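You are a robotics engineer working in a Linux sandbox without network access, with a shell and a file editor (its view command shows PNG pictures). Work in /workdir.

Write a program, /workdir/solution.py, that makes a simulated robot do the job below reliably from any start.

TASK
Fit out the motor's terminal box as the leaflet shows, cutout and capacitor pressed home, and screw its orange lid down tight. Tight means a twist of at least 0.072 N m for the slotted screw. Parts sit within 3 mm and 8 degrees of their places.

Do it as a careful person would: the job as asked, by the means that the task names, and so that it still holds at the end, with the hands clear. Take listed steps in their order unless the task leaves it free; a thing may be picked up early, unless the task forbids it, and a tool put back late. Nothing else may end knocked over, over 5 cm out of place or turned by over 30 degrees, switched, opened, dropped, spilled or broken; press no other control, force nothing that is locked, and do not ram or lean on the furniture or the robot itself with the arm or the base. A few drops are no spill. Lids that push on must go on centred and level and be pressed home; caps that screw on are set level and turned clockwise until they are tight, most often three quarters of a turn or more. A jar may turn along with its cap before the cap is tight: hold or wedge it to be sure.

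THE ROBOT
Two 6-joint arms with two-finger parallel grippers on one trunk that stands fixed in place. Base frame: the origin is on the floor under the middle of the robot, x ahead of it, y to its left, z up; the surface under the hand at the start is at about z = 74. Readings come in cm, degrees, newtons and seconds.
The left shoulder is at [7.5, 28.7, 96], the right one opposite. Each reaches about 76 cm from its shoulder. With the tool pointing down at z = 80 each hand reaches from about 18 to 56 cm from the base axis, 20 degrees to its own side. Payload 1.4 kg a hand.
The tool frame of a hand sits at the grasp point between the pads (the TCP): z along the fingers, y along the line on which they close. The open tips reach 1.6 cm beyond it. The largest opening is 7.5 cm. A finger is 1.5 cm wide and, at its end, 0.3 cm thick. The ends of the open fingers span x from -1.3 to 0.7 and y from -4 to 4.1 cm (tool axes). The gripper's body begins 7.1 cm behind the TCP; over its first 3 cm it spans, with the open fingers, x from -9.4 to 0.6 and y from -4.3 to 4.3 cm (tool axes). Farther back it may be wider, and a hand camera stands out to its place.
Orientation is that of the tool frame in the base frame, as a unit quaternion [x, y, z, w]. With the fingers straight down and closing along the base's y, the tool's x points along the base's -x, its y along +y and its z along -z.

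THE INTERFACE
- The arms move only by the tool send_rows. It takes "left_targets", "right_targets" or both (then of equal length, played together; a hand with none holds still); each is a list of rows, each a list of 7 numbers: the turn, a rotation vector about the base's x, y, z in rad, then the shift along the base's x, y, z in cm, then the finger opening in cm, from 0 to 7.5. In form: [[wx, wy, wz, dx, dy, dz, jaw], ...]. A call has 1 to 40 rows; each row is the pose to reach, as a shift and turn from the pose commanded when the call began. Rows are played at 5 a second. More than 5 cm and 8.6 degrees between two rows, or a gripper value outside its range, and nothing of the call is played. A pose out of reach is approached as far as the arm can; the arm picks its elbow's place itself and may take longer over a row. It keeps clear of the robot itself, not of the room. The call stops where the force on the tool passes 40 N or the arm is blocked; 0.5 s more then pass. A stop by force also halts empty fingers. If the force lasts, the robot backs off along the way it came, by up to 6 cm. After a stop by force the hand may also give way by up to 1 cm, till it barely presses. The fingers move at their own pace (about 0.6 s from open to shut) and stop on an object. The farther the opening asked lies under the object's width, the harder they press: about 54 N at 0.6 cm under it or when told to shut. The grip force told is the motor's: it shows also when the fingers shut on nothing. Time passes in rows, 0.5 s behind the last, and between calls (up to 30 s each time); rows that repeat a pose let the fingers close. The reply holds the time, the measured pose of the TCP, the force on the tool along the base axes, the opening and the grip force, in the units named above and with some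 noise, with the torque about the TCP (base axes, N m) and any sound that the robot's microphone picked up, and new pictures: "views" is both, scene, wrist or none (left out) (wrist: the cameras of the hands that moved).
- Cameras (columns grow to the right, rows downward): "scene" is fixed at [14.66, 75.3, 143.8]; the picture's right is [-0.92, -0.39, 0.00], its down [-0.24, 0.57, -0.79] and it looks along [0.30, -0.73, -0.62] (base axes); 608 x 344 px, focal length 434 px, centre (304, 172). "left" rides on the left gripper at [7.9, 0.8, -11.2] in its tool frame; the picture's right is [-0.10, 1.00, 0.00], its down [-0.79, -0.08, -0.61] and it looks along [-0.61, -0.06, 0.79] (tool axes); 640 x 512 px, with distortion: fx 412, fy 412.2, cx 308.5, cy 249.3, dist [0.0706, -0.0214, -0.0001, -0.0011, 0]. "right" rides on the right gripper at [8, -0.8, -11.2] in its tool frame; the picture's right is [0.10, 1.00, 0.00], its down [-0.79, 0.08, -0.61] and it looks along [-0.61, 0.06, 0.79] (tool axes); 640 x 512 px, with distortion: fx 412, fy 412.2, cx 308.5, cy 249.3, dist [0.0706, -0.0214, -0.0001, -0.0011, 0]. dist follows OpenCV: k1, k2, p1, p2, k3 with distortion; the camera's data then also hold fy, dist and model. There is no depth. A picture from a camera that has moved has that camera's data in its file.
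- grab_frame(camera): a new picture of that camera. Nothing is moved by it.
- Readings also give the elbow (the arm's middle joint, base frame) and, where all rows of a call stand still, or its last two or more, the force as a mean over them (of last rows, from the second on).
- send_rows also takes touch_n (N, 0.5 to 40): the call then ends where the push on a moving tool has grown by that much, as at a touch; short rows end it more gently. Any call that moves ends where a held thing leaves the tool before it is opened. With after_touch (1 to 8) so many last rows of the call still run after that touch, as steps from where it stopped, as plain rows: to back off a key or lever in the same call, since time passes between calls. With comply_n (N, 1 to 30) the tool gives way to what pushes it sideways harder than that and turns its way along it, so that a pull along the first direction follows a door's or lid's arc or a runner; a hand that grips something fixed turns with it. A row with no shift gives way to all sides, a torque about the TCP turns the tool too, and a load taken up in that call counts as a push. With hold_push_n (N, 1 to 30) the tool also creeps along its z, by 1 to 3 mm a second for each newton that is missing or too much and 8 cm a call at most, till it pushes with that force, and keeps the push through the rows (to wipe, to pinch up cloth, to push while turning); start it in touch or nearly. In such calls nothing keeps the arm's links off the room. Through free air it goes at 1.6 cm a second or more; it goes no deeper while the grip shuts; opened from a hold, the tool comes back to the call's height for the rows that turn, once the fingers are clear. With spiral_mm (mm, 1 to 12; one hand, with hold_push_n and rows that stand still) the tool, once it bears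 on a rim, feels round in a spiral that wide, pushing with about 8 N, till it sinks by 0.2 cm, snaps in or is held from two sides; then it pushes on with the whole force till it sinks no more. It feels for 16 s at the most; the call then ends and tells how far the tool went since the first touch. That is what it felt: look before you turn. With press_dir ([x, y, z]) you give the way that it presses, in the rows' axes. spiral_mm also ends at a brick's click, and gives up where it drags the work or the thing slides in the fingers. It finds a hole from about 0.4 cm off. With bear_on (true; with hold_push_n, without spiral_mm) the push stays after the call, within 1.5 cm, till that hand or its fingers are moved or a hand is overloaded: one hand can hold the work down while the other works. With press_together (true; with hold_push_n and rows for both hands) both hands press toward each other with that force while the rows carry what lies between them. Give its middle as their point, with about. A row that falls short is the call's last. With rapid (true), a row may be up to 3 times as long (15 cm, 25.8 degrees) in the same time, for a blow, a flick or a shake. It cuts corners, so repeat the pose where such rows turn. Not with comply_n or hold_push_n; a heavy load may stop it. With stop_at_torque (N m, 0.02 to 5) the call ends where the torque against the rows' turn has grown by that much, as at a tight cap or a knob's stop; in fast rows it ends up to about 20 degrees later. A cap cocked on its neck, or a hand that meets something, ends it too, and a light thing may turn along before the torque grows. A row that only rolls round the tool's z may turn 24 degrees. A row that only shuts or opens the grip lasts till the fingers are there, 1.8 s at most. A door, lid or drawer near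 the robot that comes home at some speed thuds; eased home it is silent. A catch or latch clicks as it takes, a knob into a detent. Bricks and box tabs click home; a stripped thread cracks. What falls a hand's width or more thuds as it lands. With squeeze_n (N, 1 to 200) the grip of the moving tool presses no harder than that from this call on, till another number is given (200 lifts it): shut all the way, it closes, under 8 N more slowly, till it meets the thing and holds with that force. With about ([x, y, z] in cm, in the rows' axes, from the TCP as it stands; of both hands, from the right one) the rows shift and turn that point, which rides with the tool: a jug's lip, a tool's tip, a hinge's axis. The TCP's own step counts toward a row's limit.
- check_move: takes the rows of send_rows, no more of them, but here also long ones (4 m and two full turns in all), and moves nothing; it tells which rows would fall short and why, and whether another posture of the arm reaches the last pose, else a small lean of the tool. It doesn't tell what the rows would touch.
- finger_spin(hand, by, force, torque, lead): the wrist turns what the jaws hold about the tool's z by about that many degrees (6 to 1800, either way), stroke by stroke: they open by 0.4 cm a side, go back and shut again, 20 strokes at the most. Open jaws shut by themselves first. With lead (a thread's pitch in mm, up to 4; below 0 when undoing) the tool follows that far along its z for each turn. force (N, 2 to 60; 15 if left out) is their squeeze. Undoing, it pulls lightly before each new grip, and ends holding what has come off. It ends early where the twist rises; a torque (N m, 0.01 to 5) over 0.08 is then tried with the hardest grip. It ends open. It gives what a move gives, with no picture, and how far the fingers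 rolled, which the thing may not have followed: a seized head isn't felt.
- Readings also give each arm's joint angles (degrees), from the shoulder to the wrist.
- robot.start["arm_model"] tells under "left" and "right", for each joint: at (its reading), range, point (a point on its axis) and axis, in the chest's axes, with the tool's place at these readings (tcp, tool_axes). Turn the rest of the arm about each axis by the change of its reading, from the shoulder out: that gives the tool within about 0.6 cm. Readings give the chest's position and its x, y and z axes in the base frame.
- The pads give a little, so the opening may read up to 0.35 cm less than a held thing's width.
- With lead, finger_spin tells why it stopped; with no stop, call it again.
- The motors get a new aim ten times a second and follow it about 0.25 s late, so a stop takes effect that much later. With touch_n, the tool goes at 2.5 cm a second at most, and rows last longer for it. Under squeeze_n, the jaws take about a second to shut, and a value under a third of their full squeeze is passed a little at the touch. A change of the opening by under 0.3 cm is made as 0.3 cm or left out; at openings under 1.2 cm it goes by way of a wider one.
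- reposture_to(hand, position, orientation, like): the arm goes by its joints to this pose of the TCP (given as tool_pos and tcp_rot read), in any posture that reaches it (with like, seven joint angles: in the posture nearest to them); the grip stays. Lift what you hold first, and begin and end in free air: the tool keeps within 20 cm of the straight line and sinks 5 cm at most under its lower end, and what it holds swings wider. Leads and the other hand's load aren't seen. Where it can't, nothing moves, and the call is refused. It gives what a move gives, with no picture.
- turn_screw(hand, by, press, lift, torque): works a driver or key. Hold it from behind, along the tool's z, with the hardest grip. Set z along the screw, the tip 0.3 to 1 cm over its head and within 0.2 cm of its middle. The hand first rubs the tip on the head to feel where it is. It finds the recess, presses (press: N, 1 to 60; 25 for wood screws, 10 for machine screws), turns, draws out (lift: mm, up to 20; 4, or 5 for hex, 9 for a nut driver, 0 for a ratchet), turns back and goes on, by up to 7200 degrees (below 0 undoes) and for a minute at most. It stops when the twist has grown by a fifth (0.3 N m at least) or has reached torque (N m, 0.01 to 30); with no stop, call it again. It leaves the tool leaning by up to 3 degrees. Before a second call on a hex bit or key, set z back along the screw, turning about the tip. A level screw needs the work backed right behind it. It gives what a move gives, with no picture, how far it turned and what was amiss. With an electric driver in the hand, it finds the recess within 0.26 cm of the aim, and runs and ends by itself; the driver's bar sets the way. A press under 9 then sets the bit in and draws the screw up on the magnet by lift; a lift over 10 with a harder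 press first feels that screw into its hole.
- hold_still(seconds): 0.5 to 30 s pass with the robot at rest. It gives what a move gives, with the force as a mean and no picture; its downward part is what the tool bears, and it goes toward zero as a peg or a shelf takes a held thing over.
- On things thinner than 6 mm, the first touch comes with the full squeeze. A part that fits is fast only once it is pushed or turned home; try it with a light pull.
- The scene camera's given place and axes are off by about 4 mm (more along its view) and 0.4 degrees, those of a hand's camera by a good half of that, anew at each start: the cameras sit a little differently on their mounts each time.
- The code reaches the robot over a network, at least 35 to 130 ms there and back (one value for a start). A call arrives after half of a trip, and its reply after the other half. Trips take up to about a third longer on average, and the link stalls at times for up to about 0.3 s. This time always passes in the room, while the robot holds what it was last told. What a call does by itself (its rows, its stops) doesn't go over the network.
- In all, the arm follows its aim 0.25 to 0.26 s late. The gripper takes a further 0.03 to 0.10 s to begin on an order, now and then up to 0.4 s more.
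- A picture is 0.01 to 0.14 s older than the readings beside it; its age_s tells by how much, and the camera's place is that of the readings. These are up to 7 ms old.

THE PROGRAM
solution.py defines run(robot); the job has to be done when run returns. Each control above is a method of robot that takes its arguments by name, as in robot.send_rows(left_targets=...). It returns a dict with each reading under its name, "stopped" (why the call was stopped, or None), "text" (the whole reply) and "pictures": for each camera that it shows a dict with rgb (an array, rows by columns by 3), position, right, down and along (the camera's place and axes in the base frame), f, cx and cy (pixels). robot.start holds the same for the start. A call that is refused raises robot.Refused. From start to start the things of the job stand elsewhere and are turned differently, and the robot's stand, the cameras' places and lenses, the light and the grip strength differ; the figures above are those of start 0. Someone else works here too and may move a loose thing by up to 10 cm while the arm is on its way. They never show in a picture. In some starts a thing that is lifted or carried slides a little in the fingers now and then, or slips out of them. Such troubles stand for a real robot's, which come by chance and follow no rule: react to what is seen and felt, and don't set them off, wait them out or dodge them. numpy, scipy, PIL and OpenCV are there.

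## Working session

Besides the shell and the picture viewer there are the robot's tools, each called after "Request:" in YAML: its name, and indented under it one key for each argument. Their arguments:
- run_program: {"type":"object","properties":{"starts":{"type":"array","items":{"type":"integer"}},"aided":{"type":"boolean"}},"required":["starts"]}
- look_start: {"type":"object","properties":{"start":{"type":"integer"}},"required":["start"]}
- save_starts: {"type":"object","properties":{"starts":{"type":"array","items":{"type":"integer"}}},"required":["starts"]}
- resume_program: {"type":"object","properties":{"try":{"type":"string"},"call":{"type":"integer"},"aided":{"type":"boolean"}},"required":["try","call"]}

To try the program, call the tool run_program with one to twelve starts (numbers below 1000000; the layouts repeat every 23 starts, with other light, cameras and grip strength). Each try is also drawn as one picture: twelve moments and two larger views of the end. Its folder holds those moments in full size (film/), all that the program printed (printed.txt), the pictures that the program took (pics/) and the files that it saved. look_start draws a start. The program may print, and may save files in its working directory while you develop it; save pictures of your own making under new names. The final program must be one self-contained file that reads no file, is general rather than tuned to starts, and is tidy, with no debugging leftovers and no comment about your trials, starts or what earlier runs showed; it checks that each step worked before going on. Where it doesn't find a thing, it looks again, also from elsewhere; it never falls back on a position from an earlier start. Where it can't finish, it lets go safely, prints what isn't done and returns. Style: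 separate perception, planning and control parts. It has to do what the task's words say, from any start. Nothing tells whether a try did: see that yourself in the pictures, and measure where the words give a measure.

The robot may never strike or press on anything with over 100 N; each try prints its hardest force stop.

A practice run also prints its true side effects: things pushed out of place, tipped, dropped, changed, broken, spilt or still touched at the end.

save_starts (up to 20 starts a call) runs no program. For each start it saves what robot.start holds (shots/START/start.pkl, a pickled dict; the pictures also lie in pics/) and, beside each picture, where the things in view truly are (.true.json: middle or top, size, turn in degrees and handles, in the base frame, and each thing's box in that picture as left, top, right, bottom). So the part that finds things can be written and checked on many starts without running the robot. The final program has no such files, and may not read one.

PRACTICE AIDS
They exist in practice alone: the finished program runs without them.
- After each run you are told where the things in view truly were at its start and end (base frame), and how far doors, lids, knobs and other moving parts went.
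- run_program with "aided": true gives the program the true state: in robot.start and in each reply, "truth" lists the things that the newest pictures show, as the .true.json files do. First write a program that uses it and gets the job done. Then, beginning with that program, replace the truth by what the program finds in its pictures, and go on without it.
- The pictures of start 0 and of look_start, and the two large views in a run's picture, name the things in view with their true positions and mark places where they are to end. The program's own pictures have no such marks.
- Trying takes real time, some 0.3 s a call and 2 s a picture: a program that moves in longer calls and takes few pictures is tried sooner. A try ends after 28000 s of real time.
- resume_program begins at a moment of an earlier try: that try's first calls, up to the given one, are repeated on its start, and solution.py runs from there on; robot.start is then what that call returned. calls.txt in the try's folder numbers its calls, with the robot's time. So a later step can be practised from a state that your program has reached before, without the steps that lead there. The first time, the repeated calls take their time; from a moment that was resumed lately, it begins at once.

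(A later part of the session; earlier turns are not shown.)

```bash
cd /workdir; cat src/37_bench.py src/50_control.py
```

```text
# ======================================================================================
# Perception: the bench's wood, what stands on it, and which part lies where.
# ======================================================================================

TALLEST = 27


def hues(image):
    """How warm, how green and how bright each pixel is."""
    red, green, blue = np.moveaxis(image, -1, 0)
    total = red + blue + 4
    return np.stack([(red - blue) / total, (2 * green - red - blue) / total, (red + green + blue) / 3 + 1], -1)


def wood_colour(views, box):
    """The bench's warmth and greenness in these pictures, taken from a ring around the motor."""
    ring = np.vstack([circle(*box[:2, 3], TABLE_Z, radius, 90)[:, :3] for radius in (11, 15, 19)])
    seen = [hues(view.lookup(view.image, view.project(ring[in_sight(view, view.pose, ring, box)]))) for view in views]
    return np.median(np.vstack(seen), 0)[:2]


def ramp(values, low, high):
    return np.clip((values - low) / (high - low), 0, 1).astype(np.float32)


def convex_outline(mask, share):
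    """The convex hull of those pieces of a mask that have at least this share of the largest one's size."""
    _, labels, stats, _ = cv2.connectedComponentsWithStats(mask.astype(np.uint8))
    sizes = stats[:, cv2.CC_STAT_AREA] * (np.arange(len(stats)) > 0)
    hull = np.zeros(mask.shape, np.uint8)
    if sizes.max() > 0:
        fill_hull(hull, np.argwhere((sizes >= share * sizes.max())[labels])[:, ::-1])
    return hull > 0


class Tones:
    """A picture against the wood around each pixel: its warmth, its light, the wood itself and all grey things."""

    def __init__(self, view):
        warm, green, light = np.moveaxis(hues(view.image), -1, 0)
        warm = warm / view.wood[0]
        alike = (np.abs(green - view.wood[1]) < 0.04) & (warm > 0.55) & (warm < 1.25) & ~view.blind
        typical = alike & (np.abs(warm - 1) < 0.12)
        level = np.median(light[typical]) if typical.sum() > 500 else np.median(light)
        weight = grown(alike & (light < 2.2 * level) & (light > 0.3 * level), -2).astype(np.float32)

        def blurred(image):
            small = cv2.resize(image.astype(np.float32), None, fx=0.125, fy=0.125, interpolation=cv2.INTER_AREA)
            return cv2.resize(cv2.GaussianBlur(small, (0, 0), 2.5), image.shape[::-1])

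        share = blurred(weight) + 0.01
        self.warm = (warm * share / (blurred(weight * warm) + 0.01)).astype(np.float32)
        self.light = (light * share / (blurred(weight * light) + 0.01 * level)).astype(np.float32)
        seam = 2 * int(0.08 * view.focal[0] / max(view.pose[2, 3] - TABLE_Z, 10) + 0.6) + 1
        seamless = cv2.morphologyEx(self.light, cv2.MORPH_CLOSE, np.ones((seam, seam)))
        self.grey = np.maximum(ramp(self.warm, 0.9, 0.5) * ramp(self.warm, -1.6, -1.0), ramp(seamless, 0.47, 0.27))
        wood = alike & (np.abs(self.warm - 1) < 0.22) & (self.light > 0.4) & (self.light < 1.6)
        self.wood = cv2.medianBlur(wood.astype(np.uint8), 5) > 0
        self.beyond = ~grown(convex_outline(self.wood, 0.15), -2)


@functools.lru_cache(maxsize=6)
def tones(view):
    return Tones(view)


class Clutter:
    """A map of the bench: where bare wood was seen, and how high unknown things may stand everywhere else."""

    def __init__(self, box, radius=62):
        steps = np.arange(-radius, radius + 1)
        self.cells = np.stack(np.meshgrid(box[0, 3] + steps, box[1, 3] + steps, TABLE_Z, indexing="ij"), -1)[:, :, 0]
        self.pose, self.extent = shift(*box[:2, 3], TABLE_Z), np.array([radius, radius, TALLEST])
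        self.bare, self.height = np.zeros(self.cells.shape[:2], int), np.full(self.cells.shape[:2], TALLEST)
        self.known, self.slack = np.zeros(self.bare.shape, bool), 0.0
        self.explain(MOTOR, box, 3)
        self.explain(PLATFORM, np.eye(4), 1)

    def carve(self, view):
        """Lowers the map to wherever the picture shows wood beyond."""
        inner = cv2.distanceTransform(np.pad(tones(view).wood, 1).astype(np.uint8), cv2.DIST_L2, 3)[1:-1, 1:-1]
        into_camera = inverse(view.pose)
        for level in range(TALLEST):
            wanted = self.height > level if level else np.ones(self.height.shape, bool)
            local = apply(into_camera, self.cells[wanted] + level * Z)
            pixels, depth = view.lens(local), local[:, 2]
            room = view.lookup(inner, pixels) * view.inside(pixels) * depth / view.focal[0]
            free = np.zeros_like(wanted)
            free[wanted] = (room > 0.25 + 0.012 * depth) & (depth > 3) & (depth < 75)
            self.height[free] = level
            self.bare += free & (level == 0)

    def footprint(self, shape, pose, margin):
        mask = np.zeros(self.bare.shape, np.uint8)
        fill_hull(mask, (apply(pose, shape.points) - self.cells[0, 0])[:, 1::-1])
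        return grown(mask, margin)

    def explain(self, shape, pose, margin=2):
        """Takes a thing that is known by itself off the map."""
        self.known |= self.footprint(shape, pose, margin)

    def rebuild(self):
        """Works out the bench's outline and the distances to the clutter. A thin shaft may have been carved
        away, so whatever is not low counts as tall."""
        self.top = convex_outline(grown(grown(self.bare > 0, -1), 1), 1.0)
        height = np.where(grown(self.top, -1) & ~self.known, self.height, 0)
        height = np.where(grown(height > 6, 1), TALLEST, np.where(height > 1, np.maximum(height - 2, 2), 0))
        self.field = ndimage.distance_transform_edt(np.arange(TALLEST + 12) >= height[..., None]).astype(np.float32)

    def distance(self, points):
        return ndimage.map_coordinates(self.field, (points - self.cells[0, 0]).T, order=1, mode="nearest") + self.slack

    def cell(self, places):
        return tuple(np.clip(np.round(places - self.cells[0, 0])[..., :2], 0, len(self.bare) - 1).astype(int).T)

    def on_top(self, place):
        return grown(self.top, 2)[self.cell(place)]

    def bare_around(self, places, radius):
        return grown(grown(grown(self.bare > 0, 1), -1) | (self.known & self.top), -radius)[self.cell(places)]


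class Spot:
    """A patch in one picture that might be a part: its place on the bench and its area in square cm."""

    def __init__(self, view, place, area, clearness):
        self.view, self.place, self.area, self.clearness = view, place, area, clearness


def off_bench(view, box):
    """The pixels that show the hand, the motor or what is beyond the bench."""
    ahead = apply(inverse(view.pose), [box[:3, 3] - 7 * Z])[0, 2] > 0
    return view.blind | tones(view).beyond | (view.paint(MOTOR, box, 4) & ahead)


def find_spots(view, box):
    """The grey or orange patches of a picture that have wood around them."""
    tone, hidden, spots = tones(view), off_bench(view, box), []
    for region, level, areas in ((tone.grey, 0.6, (0.25, 30)), (redness(view), 1.5, (35, 260))):
        count, labels, stats, centres = cv2.connectedComponentsWithStats(((region > 0.5) & ~hidden).astype(np.uint8))
        places = view.on_level(centres, TABLE_Z + level)
        distances = np.linalg.norm(places - view.pose[:3, 3], axis=1)
        depths = np.maximum(apply(inverse(view.pose), places)[:, 2], 1)
        area = stats[:, cv2.CC_STAT_AREA] * depths**3 / distances / view.focal.prod()
        for label in np.flatnonzero((area > areas[0]) & (area < areas[1]) & (distances < 65)):
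            width = int(0.5 * view.focal[0] / distances[label]) + 1
            patch = np.pad(labels == label, 2 * width)
            ring = grown(patch, 2 * width) & ~grown(patch, width)
            seen = np.pad(~hidden, 2 * width)[ring]
            wood = np.pad(tone.wood & ~hidden, 2 * width)[ring]
            if label and seen.mean() > 0.3 and wood.sum() > 0.5 * seen.sum():
                spots.append(Spot(view, places[label], area[label], wood.mean() * wood.sum() / seen.sum() * 30 / (15 + distances[label])))
    return spots


def group_spots(spots):
    """Lists of the spots that show one and the same thing, the clearest first."""
    groups = []
    for spot in sorted(spots, key=lambda s: -s.clearness):
        apart = [np.linalg.norm((g[0].place - spot.place)[:2]) - 0.45 * np.sqrt(g[0].area) for g in groups]
        apart = [a + 9 * ((g[0].area > 32) != (spot.area > 32)) for a, g in zip(apart, groups)]
        if apart and min(apart) < 1.1:
            groups[int(np.argmin(apart))].append(spot)
        else:
            groups.append([spot])
    return groups


def marks_score(view, part, pose):
    """How well the picture's colours agree with the part's white, black and brass faces, from -1 to 1."""
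    if not part.marks:
        return 0.6
    points, normals, colours = (np.array(column) for column in zip(*part.marks))
    eye = (inverse(pose) @ view.pose)[:3, 3]
    facing = np.sum(unit(eye - points) * normals, 1)
    pixels = view.project(points, pose)
    weight = np.clip(2.5 * facing - 0.8, 0, 1) * view.sees(pixels)
    around = pixels[:, None] + np.vstack([np.zeros(2), CORNERS]) * 0.1 * view.focal[0] / np.linalg.norm(eye)
    light = ramp(sample(tones(view).light, around).max(1), 0.75, 1.15)
    warm = ramp(sample(tones(view).warm, around).max(1), 0.45, 0.8)
    agree = np.select([colours == "black", colours == "brass"], [1 - light, light * warm], light * (1 - warm))
    return np.sum(weight * (2 * agree - 1)) / (weight.sum() + 0.5)


def part_region(view, part):
    return redness(view) if part is LID else tones(view).grey


def rough_matches(view, part, poses, reach, hidden):
    """A score for each pose of a resting part, and the pose moved by up to reach cm to where it matches best."""
    vote = np.where(hidden, 0, 2 * part_region(view, part) - 1).astype(np.float32)
    pixels = int(reach * view.focal[0] / np.linalg.norm(poses[0][:3, 3] - view.pose[:3, 3])) + 1
    matches = [cover_score(view, part.shape, pose, vote, pixels) for pose in poses]
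    return np.array([score + 0.25 * marks_score(view, part, pose) for score, pose in matches]), [m[1] for m in matches]


def refine_resting(view, part, pose, hidden):
    """The exact fit of a resting part from a rough pose."""
    prior = turned_belief(pose[:3, :3], (0.5, 0.5, 15), (1, 1, 0.2))
    fit = fit_shape(view, part.shape, pose, prior, (6, 4, 3), part_region(view, part), hidden)
    return fit_shape(view, part.shape, fit.pose, prior, (3, 2, 2), None, hidden, pose)


class Thing:
    """A part as it lies on the bench; the lead is that of its score over any other way to lie."""

    def __init__(self, part, rest, pose, score=1.0, lead=1.0):
        self.part, self.rest, self.score, self.lead = part, rest, score, lead
        self.pose = part.resting(rest, pose[:3, 3], heading((pose @ inverse(part.rests[rest]))[:3, 0]))

    def shows_as(self, spot):
        near = np.linalg.norm((spot.place - self.pose[:3, 3])[:2]) < 1.6 + self.part.radius / 3
        return near and self.part.areas[0] < spot.area < self.part.areas[1]


def recognise(spots, part, box):
    """The part's best match to some spots of one thing, judged by all of them and fitted to the first."""
    ways = [(rest, yaw) for rest in range(len(part.rests)) for yaw in range(0, part.yaw_range(rest), 12)]
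    scores, matches = np.array([-0.04 * (rest > 0) for rest, _ in ways]), []
    for spot in spots:
        place = spot.view.on_level(spot.view.project([spot.place]), part.rests[0][2, 3])[0]
        hidden = off_bench(spot.view, box)
        poses = [part.resting(rest, place, yaw) for rest, yaw in ways]
        score, moved = rough_matches(spot.view, part, poses, 0.3 + part.radius / 3, hidden)
        scores += spot.clearness * score / sum(s.clearness for s in spots)
        matches.append((moved, hidden))
    best = int(scores.argmax())
    rest, yaw = ways[best]
    rivals = [s for s, (r, y) in zip(scores, ways) if r != rest or abs(wrap(y - yaw, part.yaw_range(r))) > 40]
    fit = refine_resting(spots[0].view, part, matches[0][0][best], matches[0][1])
    return Thing(part, rest, fit.pose, scores[best], scores[best] - max(rivals))


def assign(groups, wanted, box):
    """The things that these groups of spots most likely are, as many of the wanted parts as can be found."""
    groups = [group for group in groups if group[0].clearness > 0.17]
    merit, things = np.zeros((len(groups), len(wanted))), {}
    for row, group in enumerate(groups):
        support = min(1.0, 2 * sum(spot.clearness for spot in group)) ** 0.5
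        for part in set(wanted):
            if part.areas[0] < group[0].area < part.areas[1]:
                things[row, part] = recognise(group[:4], part, box)
                merit[row, [w is part for w in wanted]] = max(support * things[row, part].score - 0.45, 0)
    return [things[row, wanted[k]] for row, k in zip(*linear_sum_assignment(-merit)) if merit[row, k] > 0]


def find_again(view, thing):
    """The exact pose of a thing in a close picture that should show it; None if it is not there."""
    part, prior = thing.part, turned_belief(thing.pose[:3, :3], (0.5, 0.5, 8), (0.6, 0.6, 0.4))
    starts = [best_shift(view, part.shape, thing.pose, 1.3), rough_matches(view, part, [thing.pose], 1.5, view.blind)[1][0]]
    fits = [fit_shape(view, part.shape, start, prior, (6, 4, 3, 2, 2), anchor=thing.pose) for start in starts]
    fit = max(fits, key=lambda f: f.share)
    pose = Thing(thing.part, thing.rest, fit.pose).pose
    pose[2, 3] = fit.pose[2, 3]
    return pose if fit.share > 0.55 and angle_between(pose, thing.pose) < 15 else None


def find_seated(view, part, pose, screens):
    """The pose of a part that should be at a pose, if the picture shows it there or close by; else None."""
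    starts = [pose, best_shift(view, part.shape, pose, 0.8, screens)]
    fits = [fit_shape(view, part.shape, s, belief(4, 0.3), (5, 3, 2, 2), anchor=pose, screens=screens) for s in starts]
    fit = max(fits, key=lambda f: f.share)
    return fit.pose if fit.share > 0.55 else None


def head_height(view, hole, screens):
    """How high a screw's head stands over its hole; None if the picture shows none."""
    prior = belief(0.3, (0.05, 0.05, 0.2))
    fits = [fit_shape(view, HEAD, hole @ shift(z=z), prior, (4, 3, 2, 2), screens=screens) for z in (0.0, 0.2, 0.4, 0.6)]
    fit = max(fits, key=lambda f: f.share)
    return (inverse(hole) @ fit.pose)[2, 3] if fit.share > 0.6 else None


def fit_held(view, part, grip, screens=()):
    """The fit of a part in the fingers. Where it no longer matches the known grip, it has slid or turned."""
    prior = turned_belief(grip[:3, :3], 0.5, (0.15, 0.04, 0.15))
    fits = [fit_shape(view, part.shape, view.tool @ grip, prior, (4, 3, 2, 2), screens=screens)]
    if fits[0].share < 0.8:
        prior = turned_belief(grip[:3, :3], (1.5, 8, 1.5), (0.3, 0.04, 0.3))
        for slide, turn in ((0, 0), (0.4, 0), (-0.4, 0), (0, 15), (0, -15)):
            start = view.tool @ frame(ry(turn) @ grip[:3, :3], grip[:3, 3] + slide * np.array([0.83, 0, 0.55]))
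            fits.append(fit_shape(view, part.shape, start, prior, (10, 7, 4, 3, 2, 2), screens=screens))
    return max(fits, key=lambda fit: fit.share + 0.1 * (fit is fits[0]))


# ======================================================================================
# Control of one arm. Poses and postures are true ones: the readings corrected by the calibration.
# ======================================================================================

PLAY = np.radians(1.1)


class Trouble(Exception):
    """A step went wrong in a way that looking again and starting over may mend."""


class Stopped(Trouble):
    """The robot ended a call early."""


class Missing(Trouble):
    """A part was not found, or something else is wrong that starting over will not mend."""


class Hand:
    def __init__(self, robot, name):
        self.robot, self.name = robot, name
        self.told, self.arm, self.mount, self.wood = Arm(name), Arm(name), CAMERA_MOUNT[name], None
        self.snapped, self.anchored = False, True
        self.take(robot.start)
        self.command, self.lead = self.read.copy(), np.zeros(6)
        self.jaw = float(np.clip(self.opening, 0, FULL_OPENING))

    def take(self, reply):
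        """Fuses the rounded joint angles and the rounded tool pose of a reply."""
        name, side = self.name, 1 if self.name == "left" else -1
        angles = np.radians(reply[name + "_joint angles"])[[0, 1, 3, 4, 5, 6]]
        joints = (angles - (0, 0, 0, 0, np.pi / 2, 0)) * (-side, 1, 1, 1, side, side)
        tool = frame(Rotation.from_quat(reply[name + "_tcp_rot"]).as_matrix(), reply[name + "_tool_pos"])
        model = self.told.forward(joints)
        miss = np.r_[log_rot(tool[:3, :3] @ model[:3, :3].T), tool[:3, 3] - model[:3, 3], np.zeros(6)]
        scale = np.r_[[1e-3] * 3, [7e-3] * 3, [6e-4] * 6]
        rows = np.vstack([self.told.jacobian(joints), np.eye(6)]) / scale[:, None]
        self.read = joints + np.linalg.lstsq(rows, miss / scale, rcond=None)[0]
        self.opening, self.force = reply[name + "_opening"], np.array(reply[name + "_force"])
        self.reply = reply

    @property
    def posture(self):
        return self.read + self.arm.error(self.read)

    @property
    def pose(self):
        return self.arm.forward(self.posture)

    def play(self, commands, jaws, **options):
        """Plays one row for each command (joint angles as they are read)."""
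        origin, tools = self.told.forward(self.command), self.told.forward(np.array(commands))
        rows = np.c_[log_rot(tools[:, :3, :3] @ origin[:3, :3].T), tools[:, :3, 3] - origin[:3, 3], jaws]
        self.take(self.robot.send_rows(**{self.name + "_targets": rows.tolist()}, **options))
        self.command, self.jaw = commands[-1], jaws[-1]
        self.snapped |= "snap" in self.reply["text"] or "click" in self.reply["text"]
        if self.reply["stopped"] or "out of reach" in self.reply["text"]:
            reason = self.reply["stopped"] or f"a pose was out of the {self.name} arm's reach"
            self.anchor()
            raise Stopped(reason)

    def anchor(self):
        """Commands the pose that is read. Rows count from the commanded pose, which a stop leaves unknown."""
        self.command, self.lead, self.anchored = self.read.copy(), np.zeros(6), False
        tool = self.told.forward(self.command)
        pose = {"position": tool[:3, 3].tolist(), "orientation": Rotation.from_matrix(tool[:3, :3]).as_quat().tolist()}
        with contextlib.suppress(self.robot.Refused):
            self.take(self.robot.reposture_to(hand=self.name, like=list(self.reply[self.name + "_joint angles"]), **pose))
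            self.anchored = not self.reply["stopped"]

    def send(self, commands, pace=1.0, **options):
        """Goes through commands, split into rows of a length that the robot takes."""
        rows, last = [], self.command
        for command in commands:
            probe = self.told.forward(last + (command - last) * np.linspace(0, 1, 9)[:, None])
            length = np.linalg.norm(np.diff(probe[:, :3, 3], axis=0), axis=1).max() * 8 / 3.5
            turn = max(angle_between(probe[:-1], probe[1:]).max() * 8 / 8.0, np.degrees(np.abs(command - last).max()) / 9.0)
            count = int(max(length, turn) / pace) + 1
            rows += [last + (command - last) * k / count for k in range(1, count + 1)]
            last = command
        for first in range(0, len(rows), 20):
            self.play(rows[first : first + 20], [self.jaw] * len(rows[first : first + 20]), **options)

    def rest(self, rows=2):
        self.send([self.command] * rows)

    def follow(self, postures, pace=1.0, **options):
        self.send([q - self.arm.error(q - self.arm.offsets) + self.lead for q in postures], pace, **options)

    def reach(self, pose, pace=0.5, **options):
        """Goes straight to a pose."""
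        here = self.pose
        turn, way = log_rot(pose[:3, :3] @ here[:3, :3].T), pose[:3, 3] - here[:3, 3]
        count = int(max(np.linalg.norm(way) / 3.0, np.degrees(np.linalg.norm(turn)) / 6.0) / pace) + 1
        shares = np.arange(1, count + 1) / count
        poses = np.array([frame(exp_rot(s * turn) @ here[:3, :3], here[:3, 3] + s * way) for s in shares])
        self.follow(self.arm.solve(poses), **options)

    def settle(self, pose, tolerance=(0.08, 0.08, 0.2), tries=4, point=(0, 0, TIP_Z)):
        """Goes to a pose in free air and corrects the command till the arm has come to rest close to it."""
        goal = self.arm.solve(pose)
        for _ in range(tries):
            self.reach(pose)
            miss = (apply(pose, [point]) - apply(self.pose, [point]))[0]
            if np.all(np.abs(miss) < tolerance) and angle_between(pose, self.pose) < 1.0:
                return True
            self.lead = np.clip(self.lead + 0.7 * (goal - self.posture), -0.08, 0.08)
        return False

    def dip(self, pose, high, low):
        """Rises to one height over a pose and comes straight down to another. Every joint comes in from the same
        side each time, so that friction and play shift the landing by the same amount."""
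        line = self.arm.solve(np.array([shift(z=z) @ pose for z in np.linspace(high, low, int((high - low) / 0.25) + 2)]))
        way = (line[0] - line[-1]) / (high - low)
        aside = np.where(way > 0, 1, -1) * np.maximum(PLAY - 0.7 * np.abs(way), 0) * (1, 0.3, 0, 0, 1, 1)
        self.lead = np.zeros(6)
        self.follow([line[0], line[0] + aside, line[0] + aside, line[0] + 0.3 * aside, line[0], *line, line[-1]])

    def bear(self, pose, point, newtons, rows=2):
        """Pushes straight down at a point: each joint is commanded on by as much as it gives under that load."""
        posture = self.arm.solve(pose)
        self.follow([posture + self.arm.give(posture, point, newtons)] * rows, 0.5)

    def ease(self):
        """Takes back whatever the arm presses with."""
        self.lead = np.zeros(6)
        self.follow([self.posture], 0.5)

    def set_jaw(self, opening, squeeze=200):
        self.jaw = float(np.clip(opening, 0, FULL_OPENING))
        self.send([self.command], squeeze_n=squeeze)

    def look(self):
        view = View(self.robot.grab_frame(camera=self.name)["pictures"][self.name])
        view.read = self.told.solve(view.pose @ inverse(CAMERA_MOUNT[self.name]))
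        view.hand, view.opening = self.name, self.opening
        return self.place(view)

    def place(self, view):
        """Gives one of this hand's views the camera pose that the present calibration implies."""
        view.tool = self.arm.forward(view.read + self.arm.error(view.read))
        view.pose, view.wood = view.tool @ self.mount, self.wood
        view.blind = view.paint(finger_shape(view.opening, np.vstack([FINGER, FINGER_ROOT[1:]])), view.tool, 3)
        view.blind[BODY_ROW:] = True
        return view
```

```bash
cd /workdir; cat src/40_planning.py
```

```text
# ======================================================================================
# Planning: what is in the way, free paths, viewpoints, grasps and regrasps.
# ======================================================================================

FAR, BENCH_SPARE, BENCH_RISE = 4.0, 1.2, 2.5
STROKE_OPENING, STROKE_LIFT = 1.8, 1.5
JOINT_REACH = np.array([40.0, 40.0, 35.0, 22.0, 16.0, 10.0])


class Obstacle:
    """A cuboid whose edges along its z may be rounded, as far as to a cylinder."""

    def __init__(self, pose, half, rounding=0.0):
        self.pose, self.half, self.rounding = pose, np.array(half, float), rounding
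        self.extent = np.abs(pose[:3, :3]) @ self.half

    def distance(self, points):
        out = np.abs((points - self.pose[:3, 3]) @ self.pose[:3, :3]) - self.half
        section = out[:, :2] + self.rounding
        side = np.linalg.norm(np.maximum(section, 0), axis=1) + np.minimum(section.max(1), 0) - self.rounding
        return np.hypot(np.maximum(side, 0), np.maximum(out[:, 2], 0)) + np.minimum(np.maximum(side, out[:, 2]), 0)


def bounds(pose, points):
    low, high = np.min(points, 0), np.max(points, 0)
    return Obstacle(pose @ frame(pos=(low + high) / 2), (high - low) / 2)


def part_obstacles(part, pose):
    if part is CAPACITOR:
        return [Obstacle(pose @ frame(rx(90), (0, -0.2, 0)), (1.5, 1.5, 3.1), 1.5)]
    return [bounds(pose, solid) for solid in part.shape.solids] if part is LID else [bounds(pose, part.shape.points)]


def motor_obstacles(box):
    def barrel(y0, y1, radius):
        return Obstacle(box @ frame(rx(90), (0, (y0 + y1) / 2, -8.3)), (radius, radius, (y1 - y0) / 2), radius)

    things = [barrel(-7, 7, 5.7), barrel(7, 10, 5.0), barrel(-9.6, -7, 3.6), barrel(-11.8, -9, 0.8)]
    things += [bounds(box, MOTOR_FOOT)] + [bounds(box, s) for s in BOX.solids]
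    things += [Obstacle(box @ shift(x, y, -1.2), (0.6, 0.6, 1.2), 0.6) for x, y, _ in HOLES]
    things += [bounds(box, cuboid(-0.9, 0.9, -1.1, 1.1, -0.6, 0) + SOCKET)]
    for side in (-1, 1):
        things += [bounds(box, cuboid(x - 0.25, x + 0.25, side, side * 1.8, 0, 2.1) + CLIPS) for x in (-1.65, 1.65)]
    return things


STAND = [
    bounds(np.eye(4), PLATFORM.points),
    Obstacle(shift(-3, 0, 130), (4, 4, 42), 4),
    Obstacle(shift(5, 0, 60), (9, 9, 27), 9),
]


def ball_grid(xs, ys, z, radius):
    return [(x, y, z, radius) for x in xs for y in ys]


def hand_balls(name, opening):
    """Spheres (x, y, z, radius) in the tool's frame that stand for the fingers, the gripper and its camera."""
    sections, balls = np.vstack([FINGER, FINGER_ROOT[1:]])[::-1], []
    for z in (1.37, 1.0, 0.55, 0.0, -0.7, -1.5, -2.4, -3.5, -4.8, -6.2):
        back, front, thick = (np.interp(z, sections[:, 0], sections[:, k]) for k in (1, 2, 3))
        count = int(np.ceil((front - back - thick) / max(0.45, 0.9 * thick))) + 1
        xs = np.linspace(back + thick / 2, front - thick / 2, count)
        balls += ball_grid(xs, np.array([-1, 1]) * (opening + thick) / 2, z, thick / 2 * (1 if z > -1 else 1.25))
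    balls += ball_grid(np.linspace(-8.3, -0.5, 4), np.linspace(-3.3, 3.3, 4), -8.5, 1.9)
    camera = CAMERA_MOUNT[name][:3, 3] - CAMERA_MOUNT[name][:3, 2]
    balls += [(*camera, 2.4), (-4.4, 0, -12.5, 3.7), (-4.4, 0, -16.6, 4.0)]
    return np.array(balls + ball_grid((0.8, 2.8, 4.8), (camera[1] / 2,), -12.0, 1.1))


def carried_balls(part, grip):
    axes = [np.linspace(a, b, int((b - a) / 1.6) + 2) for a, b in zip(part.low, part.high)]
    points = np.stack(np.meshgrid(*axes), -1).reshape(-1, 3)
    return np.c_[apply(grip, points), np.full(len(points), 0.1)]


def place_balls(arm, postures, balls):
    """Centres and radii of the hand's spheres and then the arm's, for an array of postures."""
    tool, axes, joints = arm.chain(postures)
    shoulder, elbow, pitch, wrist = (joints[:, k] for k in (1, 2, 3, 4))
    links = [wrist + 4.5 * axes[:, 4], pitch] + [pitch + t * (elbow - pitch) for t in (0.2, 0.4, 0.6, 0.8, 1)]
    links += [shoulder + t * (elbow - shoulder) for t in (0.7, 0.45, 0.2)]
    radii = np.r_[balls[:, 3], 3.3, 4.5, 4, 4, 4.5, 5, 5, 4, 4, 4]
    return np.concatenate([apply(tool, balls[:, :3]), np.stack(links, 1)], 1), radii


def arm_obstacles(arm, posture, opening):
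    """An arm at rest, for the other one to keep away from."""
    tool, _, joints = arm.chain(posture)
    things = [bounds(tool, cuboid(-9.4, 1, -3 - opening / 2, 3 + opening / 2, -20, TIP_Z))]
    things += [bounds(tool, cuboid(0, 11, -3, 3, -14.5, -9.5))]
    for a, b in zip(joints[1:4], joints[2:5]):
        turn = Rotation.align_vectors([b - a], [Z])[0].as_matrix()
        things.append(Obstacle(frame(turn, (a + b) / 2), (5.5, 5.5, np.linalg.norm(b - a) / 2 + 5), 5.5))
    return things


class Space:
    """The room in which one arm may move."""

    def __init__(self, arm, obstacles, floor=TABLE_Z):
        self.arm, self.name, self.obstacles, self.floor = arm, arm.name, STAND + list(obstacles), floor

    def distance(self, points, reach):
        """How far points are from the nearest obstacle, where that is less than reach."""
        gap = np.full(len(points), float(reach))
        low, high = points.min(0) - reach, points.max(0) + reach
        for thing in self.obstacles:
            centre = thing.pose[:3, 3]
            if np.all(centre + thing.extent > low) and np.all(centre - thing.extent < high):
                near = np.flatnonzero(np.abs(points[:, 2] - centre[2]) < thing.extent[2] + reach)
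                near = near[np.all(np.abs(points[near, :2] - centre[:2]) < thing.extent[:2] + reach, 1)]
                gap[near] = np.minimum(gap[near], thing.distance(points[near]))
        return gap

    def gaps(self, postures, balls):
        """The clearance of each of the hand's spheres, then of the arm's, for each posture."""
        centres, radii = place_balls(self.arm, postures, balls)
        gap = self.distance(centres.reshape(-1, 3), FAR + 5).reshape(centres.shape[:2])
        gap = np.minimum(gap, centres[..., 2] - self.floor)
        hand = slice(0, len(balls))
        for own in (centres[:, -1:], centres[:, -2:-1], centres[:, -3:-2], self.arm.base - 2 * Z):
            gap[:, hand] = np.minimum(gap[:, hand], np.linalg.norm(centres[:, hand] - own, axis=2) - 5.5)
        return np.minimum(gap - radii, FAR)[:, :-1]

    def clearance(self, postures, balls):
        return self.gaps(np.atleast_2d(postures), balls).min(1)

    def strain(self, postures):
        """A cost that grows towards the joints' limits and a straight elbow; infinite beyond them."""
        room = self.arm.room(postures)
        bend = np.degrees(postures[..., 2] - JOINT_LOW[2])
        cost = (np.maximum(12 - room, 0) / 6) ** 2 + (np.maximum(30 - bend, 0) / 15) ** 2
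        return np.where(room > 3, cost, np.inf)

    def work_cost(self, tools, opening, touch=0.1):
        """The cost of working at these tool poses; only the fingertips may come as close as touch."""
        postures = self.arm.solve(tools)
        cost = self.strain(postures)
        open_ = np.flatnonzero(np.isfinite(cost))
        if len(open_):
            balls = hand_balls(self.name, opening)
            need = np.r_[np.interp(balls[:, 2], (-7, -2, 0.5), (0.6, 0.3, touch)), np.full(9, 1.0)]
            spare = (self.gaps(postures[open_], balls) - need) / (need + 0.3 - touch)
            least = spare.min(1)
            cost[open_] += np.where(least > 0, 1.5 * np.maximum(1 - least, 0) ** 2, np.inf)
        return cost


def between(a, b, step=1.5):
    count = int(np.linalg.norm((b - a) * JOINT_REACH) / step) + 1
    return a + (b - a) * np.arange(1, count + 1)[:, None] / count


def plan_path(space, start, goal, balls, rng):
    """Postures from start to goal that keep well clear except near these two; None if none are found."""
    ends = np.array([start, goal])
    at_ends = space.clearance(ends, balls) - 0.15
    low, high = space.arm.limits()
    low, high = np.minimum(low + 0.07, ends.min(0)), np.maximum(high - 0.07, ends.max(0))

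    def free_part(a, b, margin):
        steps = between(a, b)
        away = np.linalg.norm((steps[:, None] - ends) * JOINT_REACH, axis=2)
        need = np.minimum(margin, (at_ends + 0.06 * margin * away).min(1))
        for first in range(0, len(steps), 12):
            blocked = space.clearance(steps[first : first + 12], balls) < need[first : first + 12]
            if blocked.any():
                return steps[: first + blocked.argmax()], False
        return steps, True

    def grow(tree, target, margin):
        near = int(np.argmin(np.linalg.norm((np.array([q for q, _ in tree]) - target) * JOINT_REACH, axis=1)))
        steps, whole = free_part(tree[near][0], target, margin)
        if len(steps):
            tree.append((steps[-1] if whole else steps[len(steps) * 2 // 3], near))
        return len(steps) > 0, whole

    def branch(tree):
        path, at = [], len(tree) - 1
        while at is not None:
            path.append(tree[at][0])
            at = tree[at][1]
        return path

    for margin, rounds in ((3.0, 120), (1.8, 250), (0.9, 400)):
        if free_part(start, goal, margin)[1]:
            return [start, goal]
        trees = [[(start, None)], [(goal, None)]]
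        for k in range(rounds):
            own, other = trees[k % 2], trees[1 - k % 2]
            spread = rng.choice([0.15, 0.4, 0.9])
            target = np.clip(ends[k % 2] + rng.normal(0, spread, 6) - (0, spread, 0, 0, 0, 0), low, high)
            if grow(own, target, margin)[0] and grow(other, own[-1][0], margin)[1]:
                path = branch(trees[0])[::-1] + branch(trees[1])[1:]
                for _ in range(12):
                    i = rng.integers(len(path) - 2) if len(path) > 2 else 0
                    j = rng.integers(i + 1, len(path) - 1) if len(path) > 2 else 0
                    a, b = (path[n] + rng.random() * (path[n + 1] - path[n]) for n in (i, j))
                    if free_part(a, b, margin)[1]:
                        path = path[: i + 1] + [a, b] + path[j + 1 :]
                return path
    return None


Grasps = collections.namedtuple("Grasps", "tool width cost")


@functools.lru_cache(maxsize=None)
def all_grasps(part):
    """All ways to hold a part: the tool's pose in the part's frame, the width and a cost for each."""
    tools, widths, costs = [], [], []
    for rank, (axis, width, centres) in enumerate(part.holds):
        across = unit(np.cross(axis, X if axis[1] else Y))
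        for side in (axis, -axis):
            turns = np.array([np.cross(side, across), side, across]).T @ ry(np.arange(0, 360, 5))
            for off_centre, centre in enumerate(centres):
                for shallow, (x, z) in enumerate(part.pads):
                    tools.append(frame(turns, centre - turns @ (x, 0, z)))
                    widths += [width] * len(turns)
                    costs += [0.3 * rank + 0.4 * shallow + 0.6 * (off_centre > 0)] * len(turns)
    return Grasps(np.vstack(tools), np.array(widths), np.array(costs))


def lean_cost(tools):
    """Upright tools are preferred, and those whose camera looks down on the work."""
    lean = np.degrees(np.arccos(np.clip(-tools[..., 2, 2], -1, 1)))
    sight = np.degrees(np.arccos(np.clip(0.5 * tools[..., 2, 0] - 0.866 * tools[..., 2, 2], -1, 1)))
    return np.where(lean < 66, (lean / 40) ** 2 + (sight / 65) ** 4, np.inf)


class Station:
    """A pose at which a part is taken or left, with the jaws' spare opening and the height to come from."""

    def __init__(self, pose, spare, rise, touch=0.1):
        self.pose, self.spare, self.rise, self.touch = pose, spare, rise, touch

    def rough_costs(self, space, grasps):
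        tools = self.pose @ grasps.tool
        cost = lean_cost(tools)
        open_ = np.flatnonzero(np.isfinite(cost))
        cost[open_] += space.strain(space.arm.solve(tools[open_]))
        return cost

    def costs(self, space, grasps, wanted):
        """The cost of each wanted grasp here, with the straight way up from it."""
        cost = np.where(wanted, self.rough_costs(space, grasps), np.inf)
        for width in np.unique(grasps.width):
            opening = min(width + self.spare, FULL_OPENING)
            for height, weight in ((0, 1.0), (self.rise, 0.3), (self.rise / 3, 0.0)):
                open_ = np.flatnonzero(np.isfinite(cost) & (grasps.width == width))
                more = space.work_cost(shift(z=height) @ self.pose @ grasps.tool[open_], opening, self.touch)
                cost[open_] += np.where(np.isfinite(more), weight * np.minimum(more, 99), np.inf)
        return cost


def on_bench(part, pose):
    return Station(pose, BENCH_SPARE, BENCH_RISE, -0.05 if part is SCREW else 0.15)


def bench_stops(part, rests, space, clutter, box, count=12):
    """Stations at some free places of the bench that are easy to reach, in every direction."""
    steps = np.arange(-36, 37, 3)
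    places = np.array([(x, y, 0) for x in steps for y in steps]) + (*box[:2, 3], TABLE_Z + 1)
    places = places[clutter.bare_around(places, int(part.radius) + 4)]
    room = space.distance(places, 20)
    reach = np.min([np.linalg.norm((places - base)[:, :2], axis=1) for base in ARM_BASE.values()], 0)
    merit = np.where(room > part.radius + 3, np.minimum(room, 12) - 0.3 * np.abs(reach - 35), -np.inf)
    chosen = []
    while len(chosen) < count and np.isfinite(merit).any():
        chosen.append(places[merit.argmax()])
        merit[np.linalg.norm(places - chosen[-1], axis=1) < 8] = -np.inf
    return [on_bench(part, part.resting(r, place, yaw)) for place in chosen for yaw in range(0, 360, 30) for r in rests]


class Move:
    """One pick and place: by which hand, with which grasp, and whereto."""

    def __init__(self, hand, tool, width, target, final, cost):
        self.hand, self.tool, self.width, self.target, self.final, self.cost = hand, tool, width, target, final, cost


def plan_moves(part, source, goals, stops, spaces, bias=0.0):
    """The cheapest chain of moves from a station to one of the goals, by way of stops on the bench if needed."""
    grasps = all_grasps(part)
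    own = np.tile(grasps.cost + 4.0, len(spaces))
    everything = np.ones(len(own), bool)

    def exact(station, wanted):
        return np.concatenate([station.costs(s, grasps, w) for s, w in zip(spaces, np.split(wanted, len(spaces)))])

    def move(column, target, final, cost):
        hand, index = divmod(column, len(grasps.cost))
        return Move(spaces[hand].name, grasps.tool[index], grasps.width[index], target, final, cost)

    take = exact(source, everything) + own + bias
    at_goals = np.array([exact(goal, everything) for goal in goals])
    leave = 2 * at_goals.min(0)
    if not (np.isfinite(take).any() and np.isfinite(leave).any()):
        return None
    column = int(np.argmin(take + leave))
    best = [move(column, goals[at_goals[:, column].argmin()], True, (take + leave)[column])]
    if best[0].cost < take.min() + leave.min() + 4.0:
        return best
    stops = stops()
    table = np.array([np.concatenate([s.rough_costs(space, grasps) for space in spaces]) for s in stops])
    checked = np.zeros(len(stops), bool)
    for most in (2, 3, 4):
        while len(stops):
            held, rested = [take], []
            for _ in range(most - 1):
                rested.append((held[-1] + table).min(1))
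                held.append((rested[-1][:, None] + table).min(0) + own)
            column = int(np.argmin(held[-1] + leave))
            cost = (held[-1] + leave)[column]
            if not cost < best[0].cost:
                break
            moves, used = [move(column, goals[at_goals[:, column].argmin()], True, cost)], []
            for before, at_stop in zip(held[-2::-1], rested[::-1]):
                used.append(int(np.argmin(at_stop + table[:, column])))
                column = int(np.argmin(before + table[used[-1]]))
                moves.insert(0, move(column, stops[used[-1]], False, cost))
            if checked[used].all():
                best = moves
                break
            for row in set(used):
                if not checked[row]:
                    table[row], checked[row] = exact(stops[row], np.isfinite(table[row])), True
        if np.isfinite(best[0].cost):
            return best
    return None


def viewpoints(space, target, distances, opening, rng, steepest=50.0, aim=(0.0, -0.27), count=2500, keep=300):
    """Postures from which the hand's camera has a free view of a point, each with a cost."""
    slant, around, spin = steepest * np.sqrt(rng.random(count)), *rng.uniform(0, 360, (2, count))
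    camera = rz(around) @ ry(180 - slant) @ rz(spin)
    sight = camera @ unit(np.array([*aim, 1.0]))
    distance = rng.uniform(*distances, count)
    eyes = target - sight * distance[:, None]
    postures = space.arm.solve(frame(camera, eyes) @ inverse(CAMERA_MOUNT[space.name]))
    cost = space.strain(postures) + (np.degrees(np.arccos(-sight[:, 2])) / steepest) ** 2 + distance / distances[1]
    keep = np.argsort(cost)[: min(keep, np.isfinite(cost).sum())]
    if not len(keep):
        return postures[:0], cost[:0]
    postures, cost, eyes = postures[keep], cost[keep], eyes[keep]
    way = target + (eyes - target)[:, None] * np.linspace(0.2, 1, 12)[:, None]
    in_sight = space.distance(way.reshape(-1, 3), 2).reshape(len(eyes), -1).min(1) > 1.2
    good = in_sight & (space.clearance(postures, hand_balls(space.name, opening)) > 2.5)
    return postures[good], cost[good]


def spread_out(postures, cost, count, used=()):
    """Some of the postures, as unlike each other and the used ones as can be had cheaply."""
    chosen = list(used)
    for _ in range(min(count, len(postures))):
        apart = np.linalg.norm(postures[:, None] - np.array(chosen), axis=2).min(1) if chosen else 0
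        chosen.append(postures[np.argmax(apart - 0.25 * cost)])
    return chosen[len(used) :]


def tour(postures, start):
    left = list(postures)
    while left:
        start = left.pop(int(np.argmin(np.linalg.norm((np.array(left) - start) * JOINT_REACH, axis=1))))
        yield start


def in_sight(view, camera, points, box):
    """Which points on the bench a camera with this view's lens would show clearly."""
    local, eye = apply(inverse(camera), points), camera[:3, 3]
    distance = np.linalg.norm(local, axis=1)
    clear = (local[:, 2] > 1) & (distance < 55) & (eye[2] - points[:, 2] > 0.55 * distance)
    clear &= view.sees(view.lens(local), 20)
    into_box = inverse(box)
    clear[clear] = ~PLATFORM.hides(points[clear], eye, -1.5)
    clear[clear] = ~MOTOR.hides(apply(into_box, points[clear]), apply(into_box, [eye])[0], -1.5)
    return clear


def plan_sweep(spaces, lenses, views, points, box, rng, times=2, most=16):
    """Postures for each arm from which, together with the views so far, the points are all seen often enough."""
    wanted = np.full(len(points), times) - sum(in_sight(view, view.pose, points, box).astype(int) for view in views)
    options = []
    for space in spaces:
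        postures = np.radians(rng.uniform((-110, -45, 40, 0, -50, -110), (110, 55, 130, 85, 50, 110), (2500, 6)))
        postures = postures[space.strain(postures) < 1]
        postures = postures[space.clearance(postures, hand_balls(space.name, FULL_OPENING)) > 2.5][:350]
        cameras = space.arm.forward(postures) @ CAMERA_MOUNT[space.name]
        options += [(space.name, q, in_sight(lenses[space.name], c, points, box)) for q, c in zip(postures, cameras)]
    chosen = {space.name: [] for space in spaces}
    for _ in range(most):
        gains = np.array([seen for _, _, seen in options]) @ np.maximum(wanted, 0) ** 2
        if gains.max() < 6:
            break
        name, posture, seen = options.pop(int(gains.argmax()))
        chosen[name].append(posture)
        wanted = wanted - seen
    return chosen


def fingertips(tilt):
    """The pose of a leaning tool whose fingertips rest on the origin, with their pads' lowest part above it."""
    rot = DOWN @ ry(tilt)
    corners = np.array([(x, 0, z) for z, *edges, _ in FINGER[:2] for x in edges]) @ rot.T
    along = np.interp(tilt, (-45, -20, -8, 0, 8, 20, 43), (0.57, 0.4, 0.2, 0, -0.3, -0.5, -0.8))
    pad = rot @ (along, 0, np.interp(tilt, (20, 43), (TIP_Z, 1.2)))
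    return frame(rot, (-pad[0], 0, -corners[:, 2].min()))


def plan_press(spaces, top, newtons, opening):
    """The arm and the tool's pose for pressing on a pose's origin; None if there is none. Fingers that are
    not shut stand on both sides of its y axis."""
    yaws = [yaw for yaw in range(0, 360, 10) if not opening or abs(wrap(yaw - 90, 180)) <= 30]
    tools = top @ np.array([frame(rz(yaw)) @ fingertips(tilt) for yaw in yaws for tilt in range(-40, 31, 5)])
    point, options = top[:3, 3], []
    for space in spaces:
        postures = space.arm.solve(tools)
        give = space.arm.give(postures, point, newtons)
        cost = lean_cost(tools) + space.strain(postures + give) + 3 * np.linalg.norm(give, axis=1)
        for height in (0.3, 3.0):
            cost += space.work_cost(shift(z=height) @ tools, opening)
        options.append((cost.min(), space.name, tools[cost.argmin()]))
    cost, name, tool = min(options, key=first)
    return (name, tool) if np.isfinite(cost) else None


def plan_strokes(spaces, hole):
    """The arm and the tool's poses for the longest clockwise turn of a screw's head; None if it is too short."""
    yaws, options = np.arange(720, 0, -5), [(30, None)]
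    for space in spaces:
        for tilt in range(-45, 46, 5):
            tools = frame(rz(yaws), hole) @ fingertips(tilt)
            cost = sum(space.work_cost(shift(z=z) @ tools[:72], STROKE_OPENING, 0.1) for z in (0.3, STROKE_LIFT))
            smooth = np.abs(np.diff(space.arm.solve(tools), axis=0, prepend=0)).max(1) < 0.3
            runs, count = ndimage.label(np.tile(np.isfinite(cost), 2) & smooth)
            for run in (np.flatnonzero(runs == k + 1)[:40] for k in range(count)):
                merit = 5 * (len(run) - 1) / (1 + 0.02 * cost[run % 72].mean() + 0.1 * (tilt > 0))
                options.append((merit, (space.name, tools[run])))
    return max(options, key=first)[1]


class Doubt:
    """Guesses at how far a held part truly is from where the pictures put it, which is least sure along the line
    of sight. Each touch-down that is stopped makes some of them less likely."""

    def __init__(self, sight, rng, count=2500):
        self.errors = rng.normal(0, 0.04, (count, 3)) + 0.11 * rng.standard_t(3, (count, 1)) * sight
        self.weights = np.full(count, 1 / count)

    def stopped_at(self, offset, ledges):
        truly = offset + self.errors
        aside = np.linalg.norm(truly[:, :2], axis=1)
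        on_ledge = sum(np.exp(-0.5 * ((truly[:, 2] - ledge) / 0.06) ** 2) for ledge in ledges)
        jammed = (truly[:, 2] < max(ledges)) & (aside < 0.2)
        self.weights *= (0.15 + ramp(aside, 0.03, 0.12)) * on_ledge + 0.08 * jammed + 0.004
        self.weights /= self.weights.sum()

    def aim(self, rng):
        """The seeming offset at which the part most likely is right over its seat."""
        tried = self.errors[rng.choice(len(self.errors), 150, p=self.weights)]
        near = np.exp(-np.sum((tried[:, None, :2] - self.errors[:, :2]) ** 2, 2) / (2 * 0.06**2)) * self.weights
        best = near[near.sum(1).argmax()]
        return -best @ self.errors / best.sum()
```

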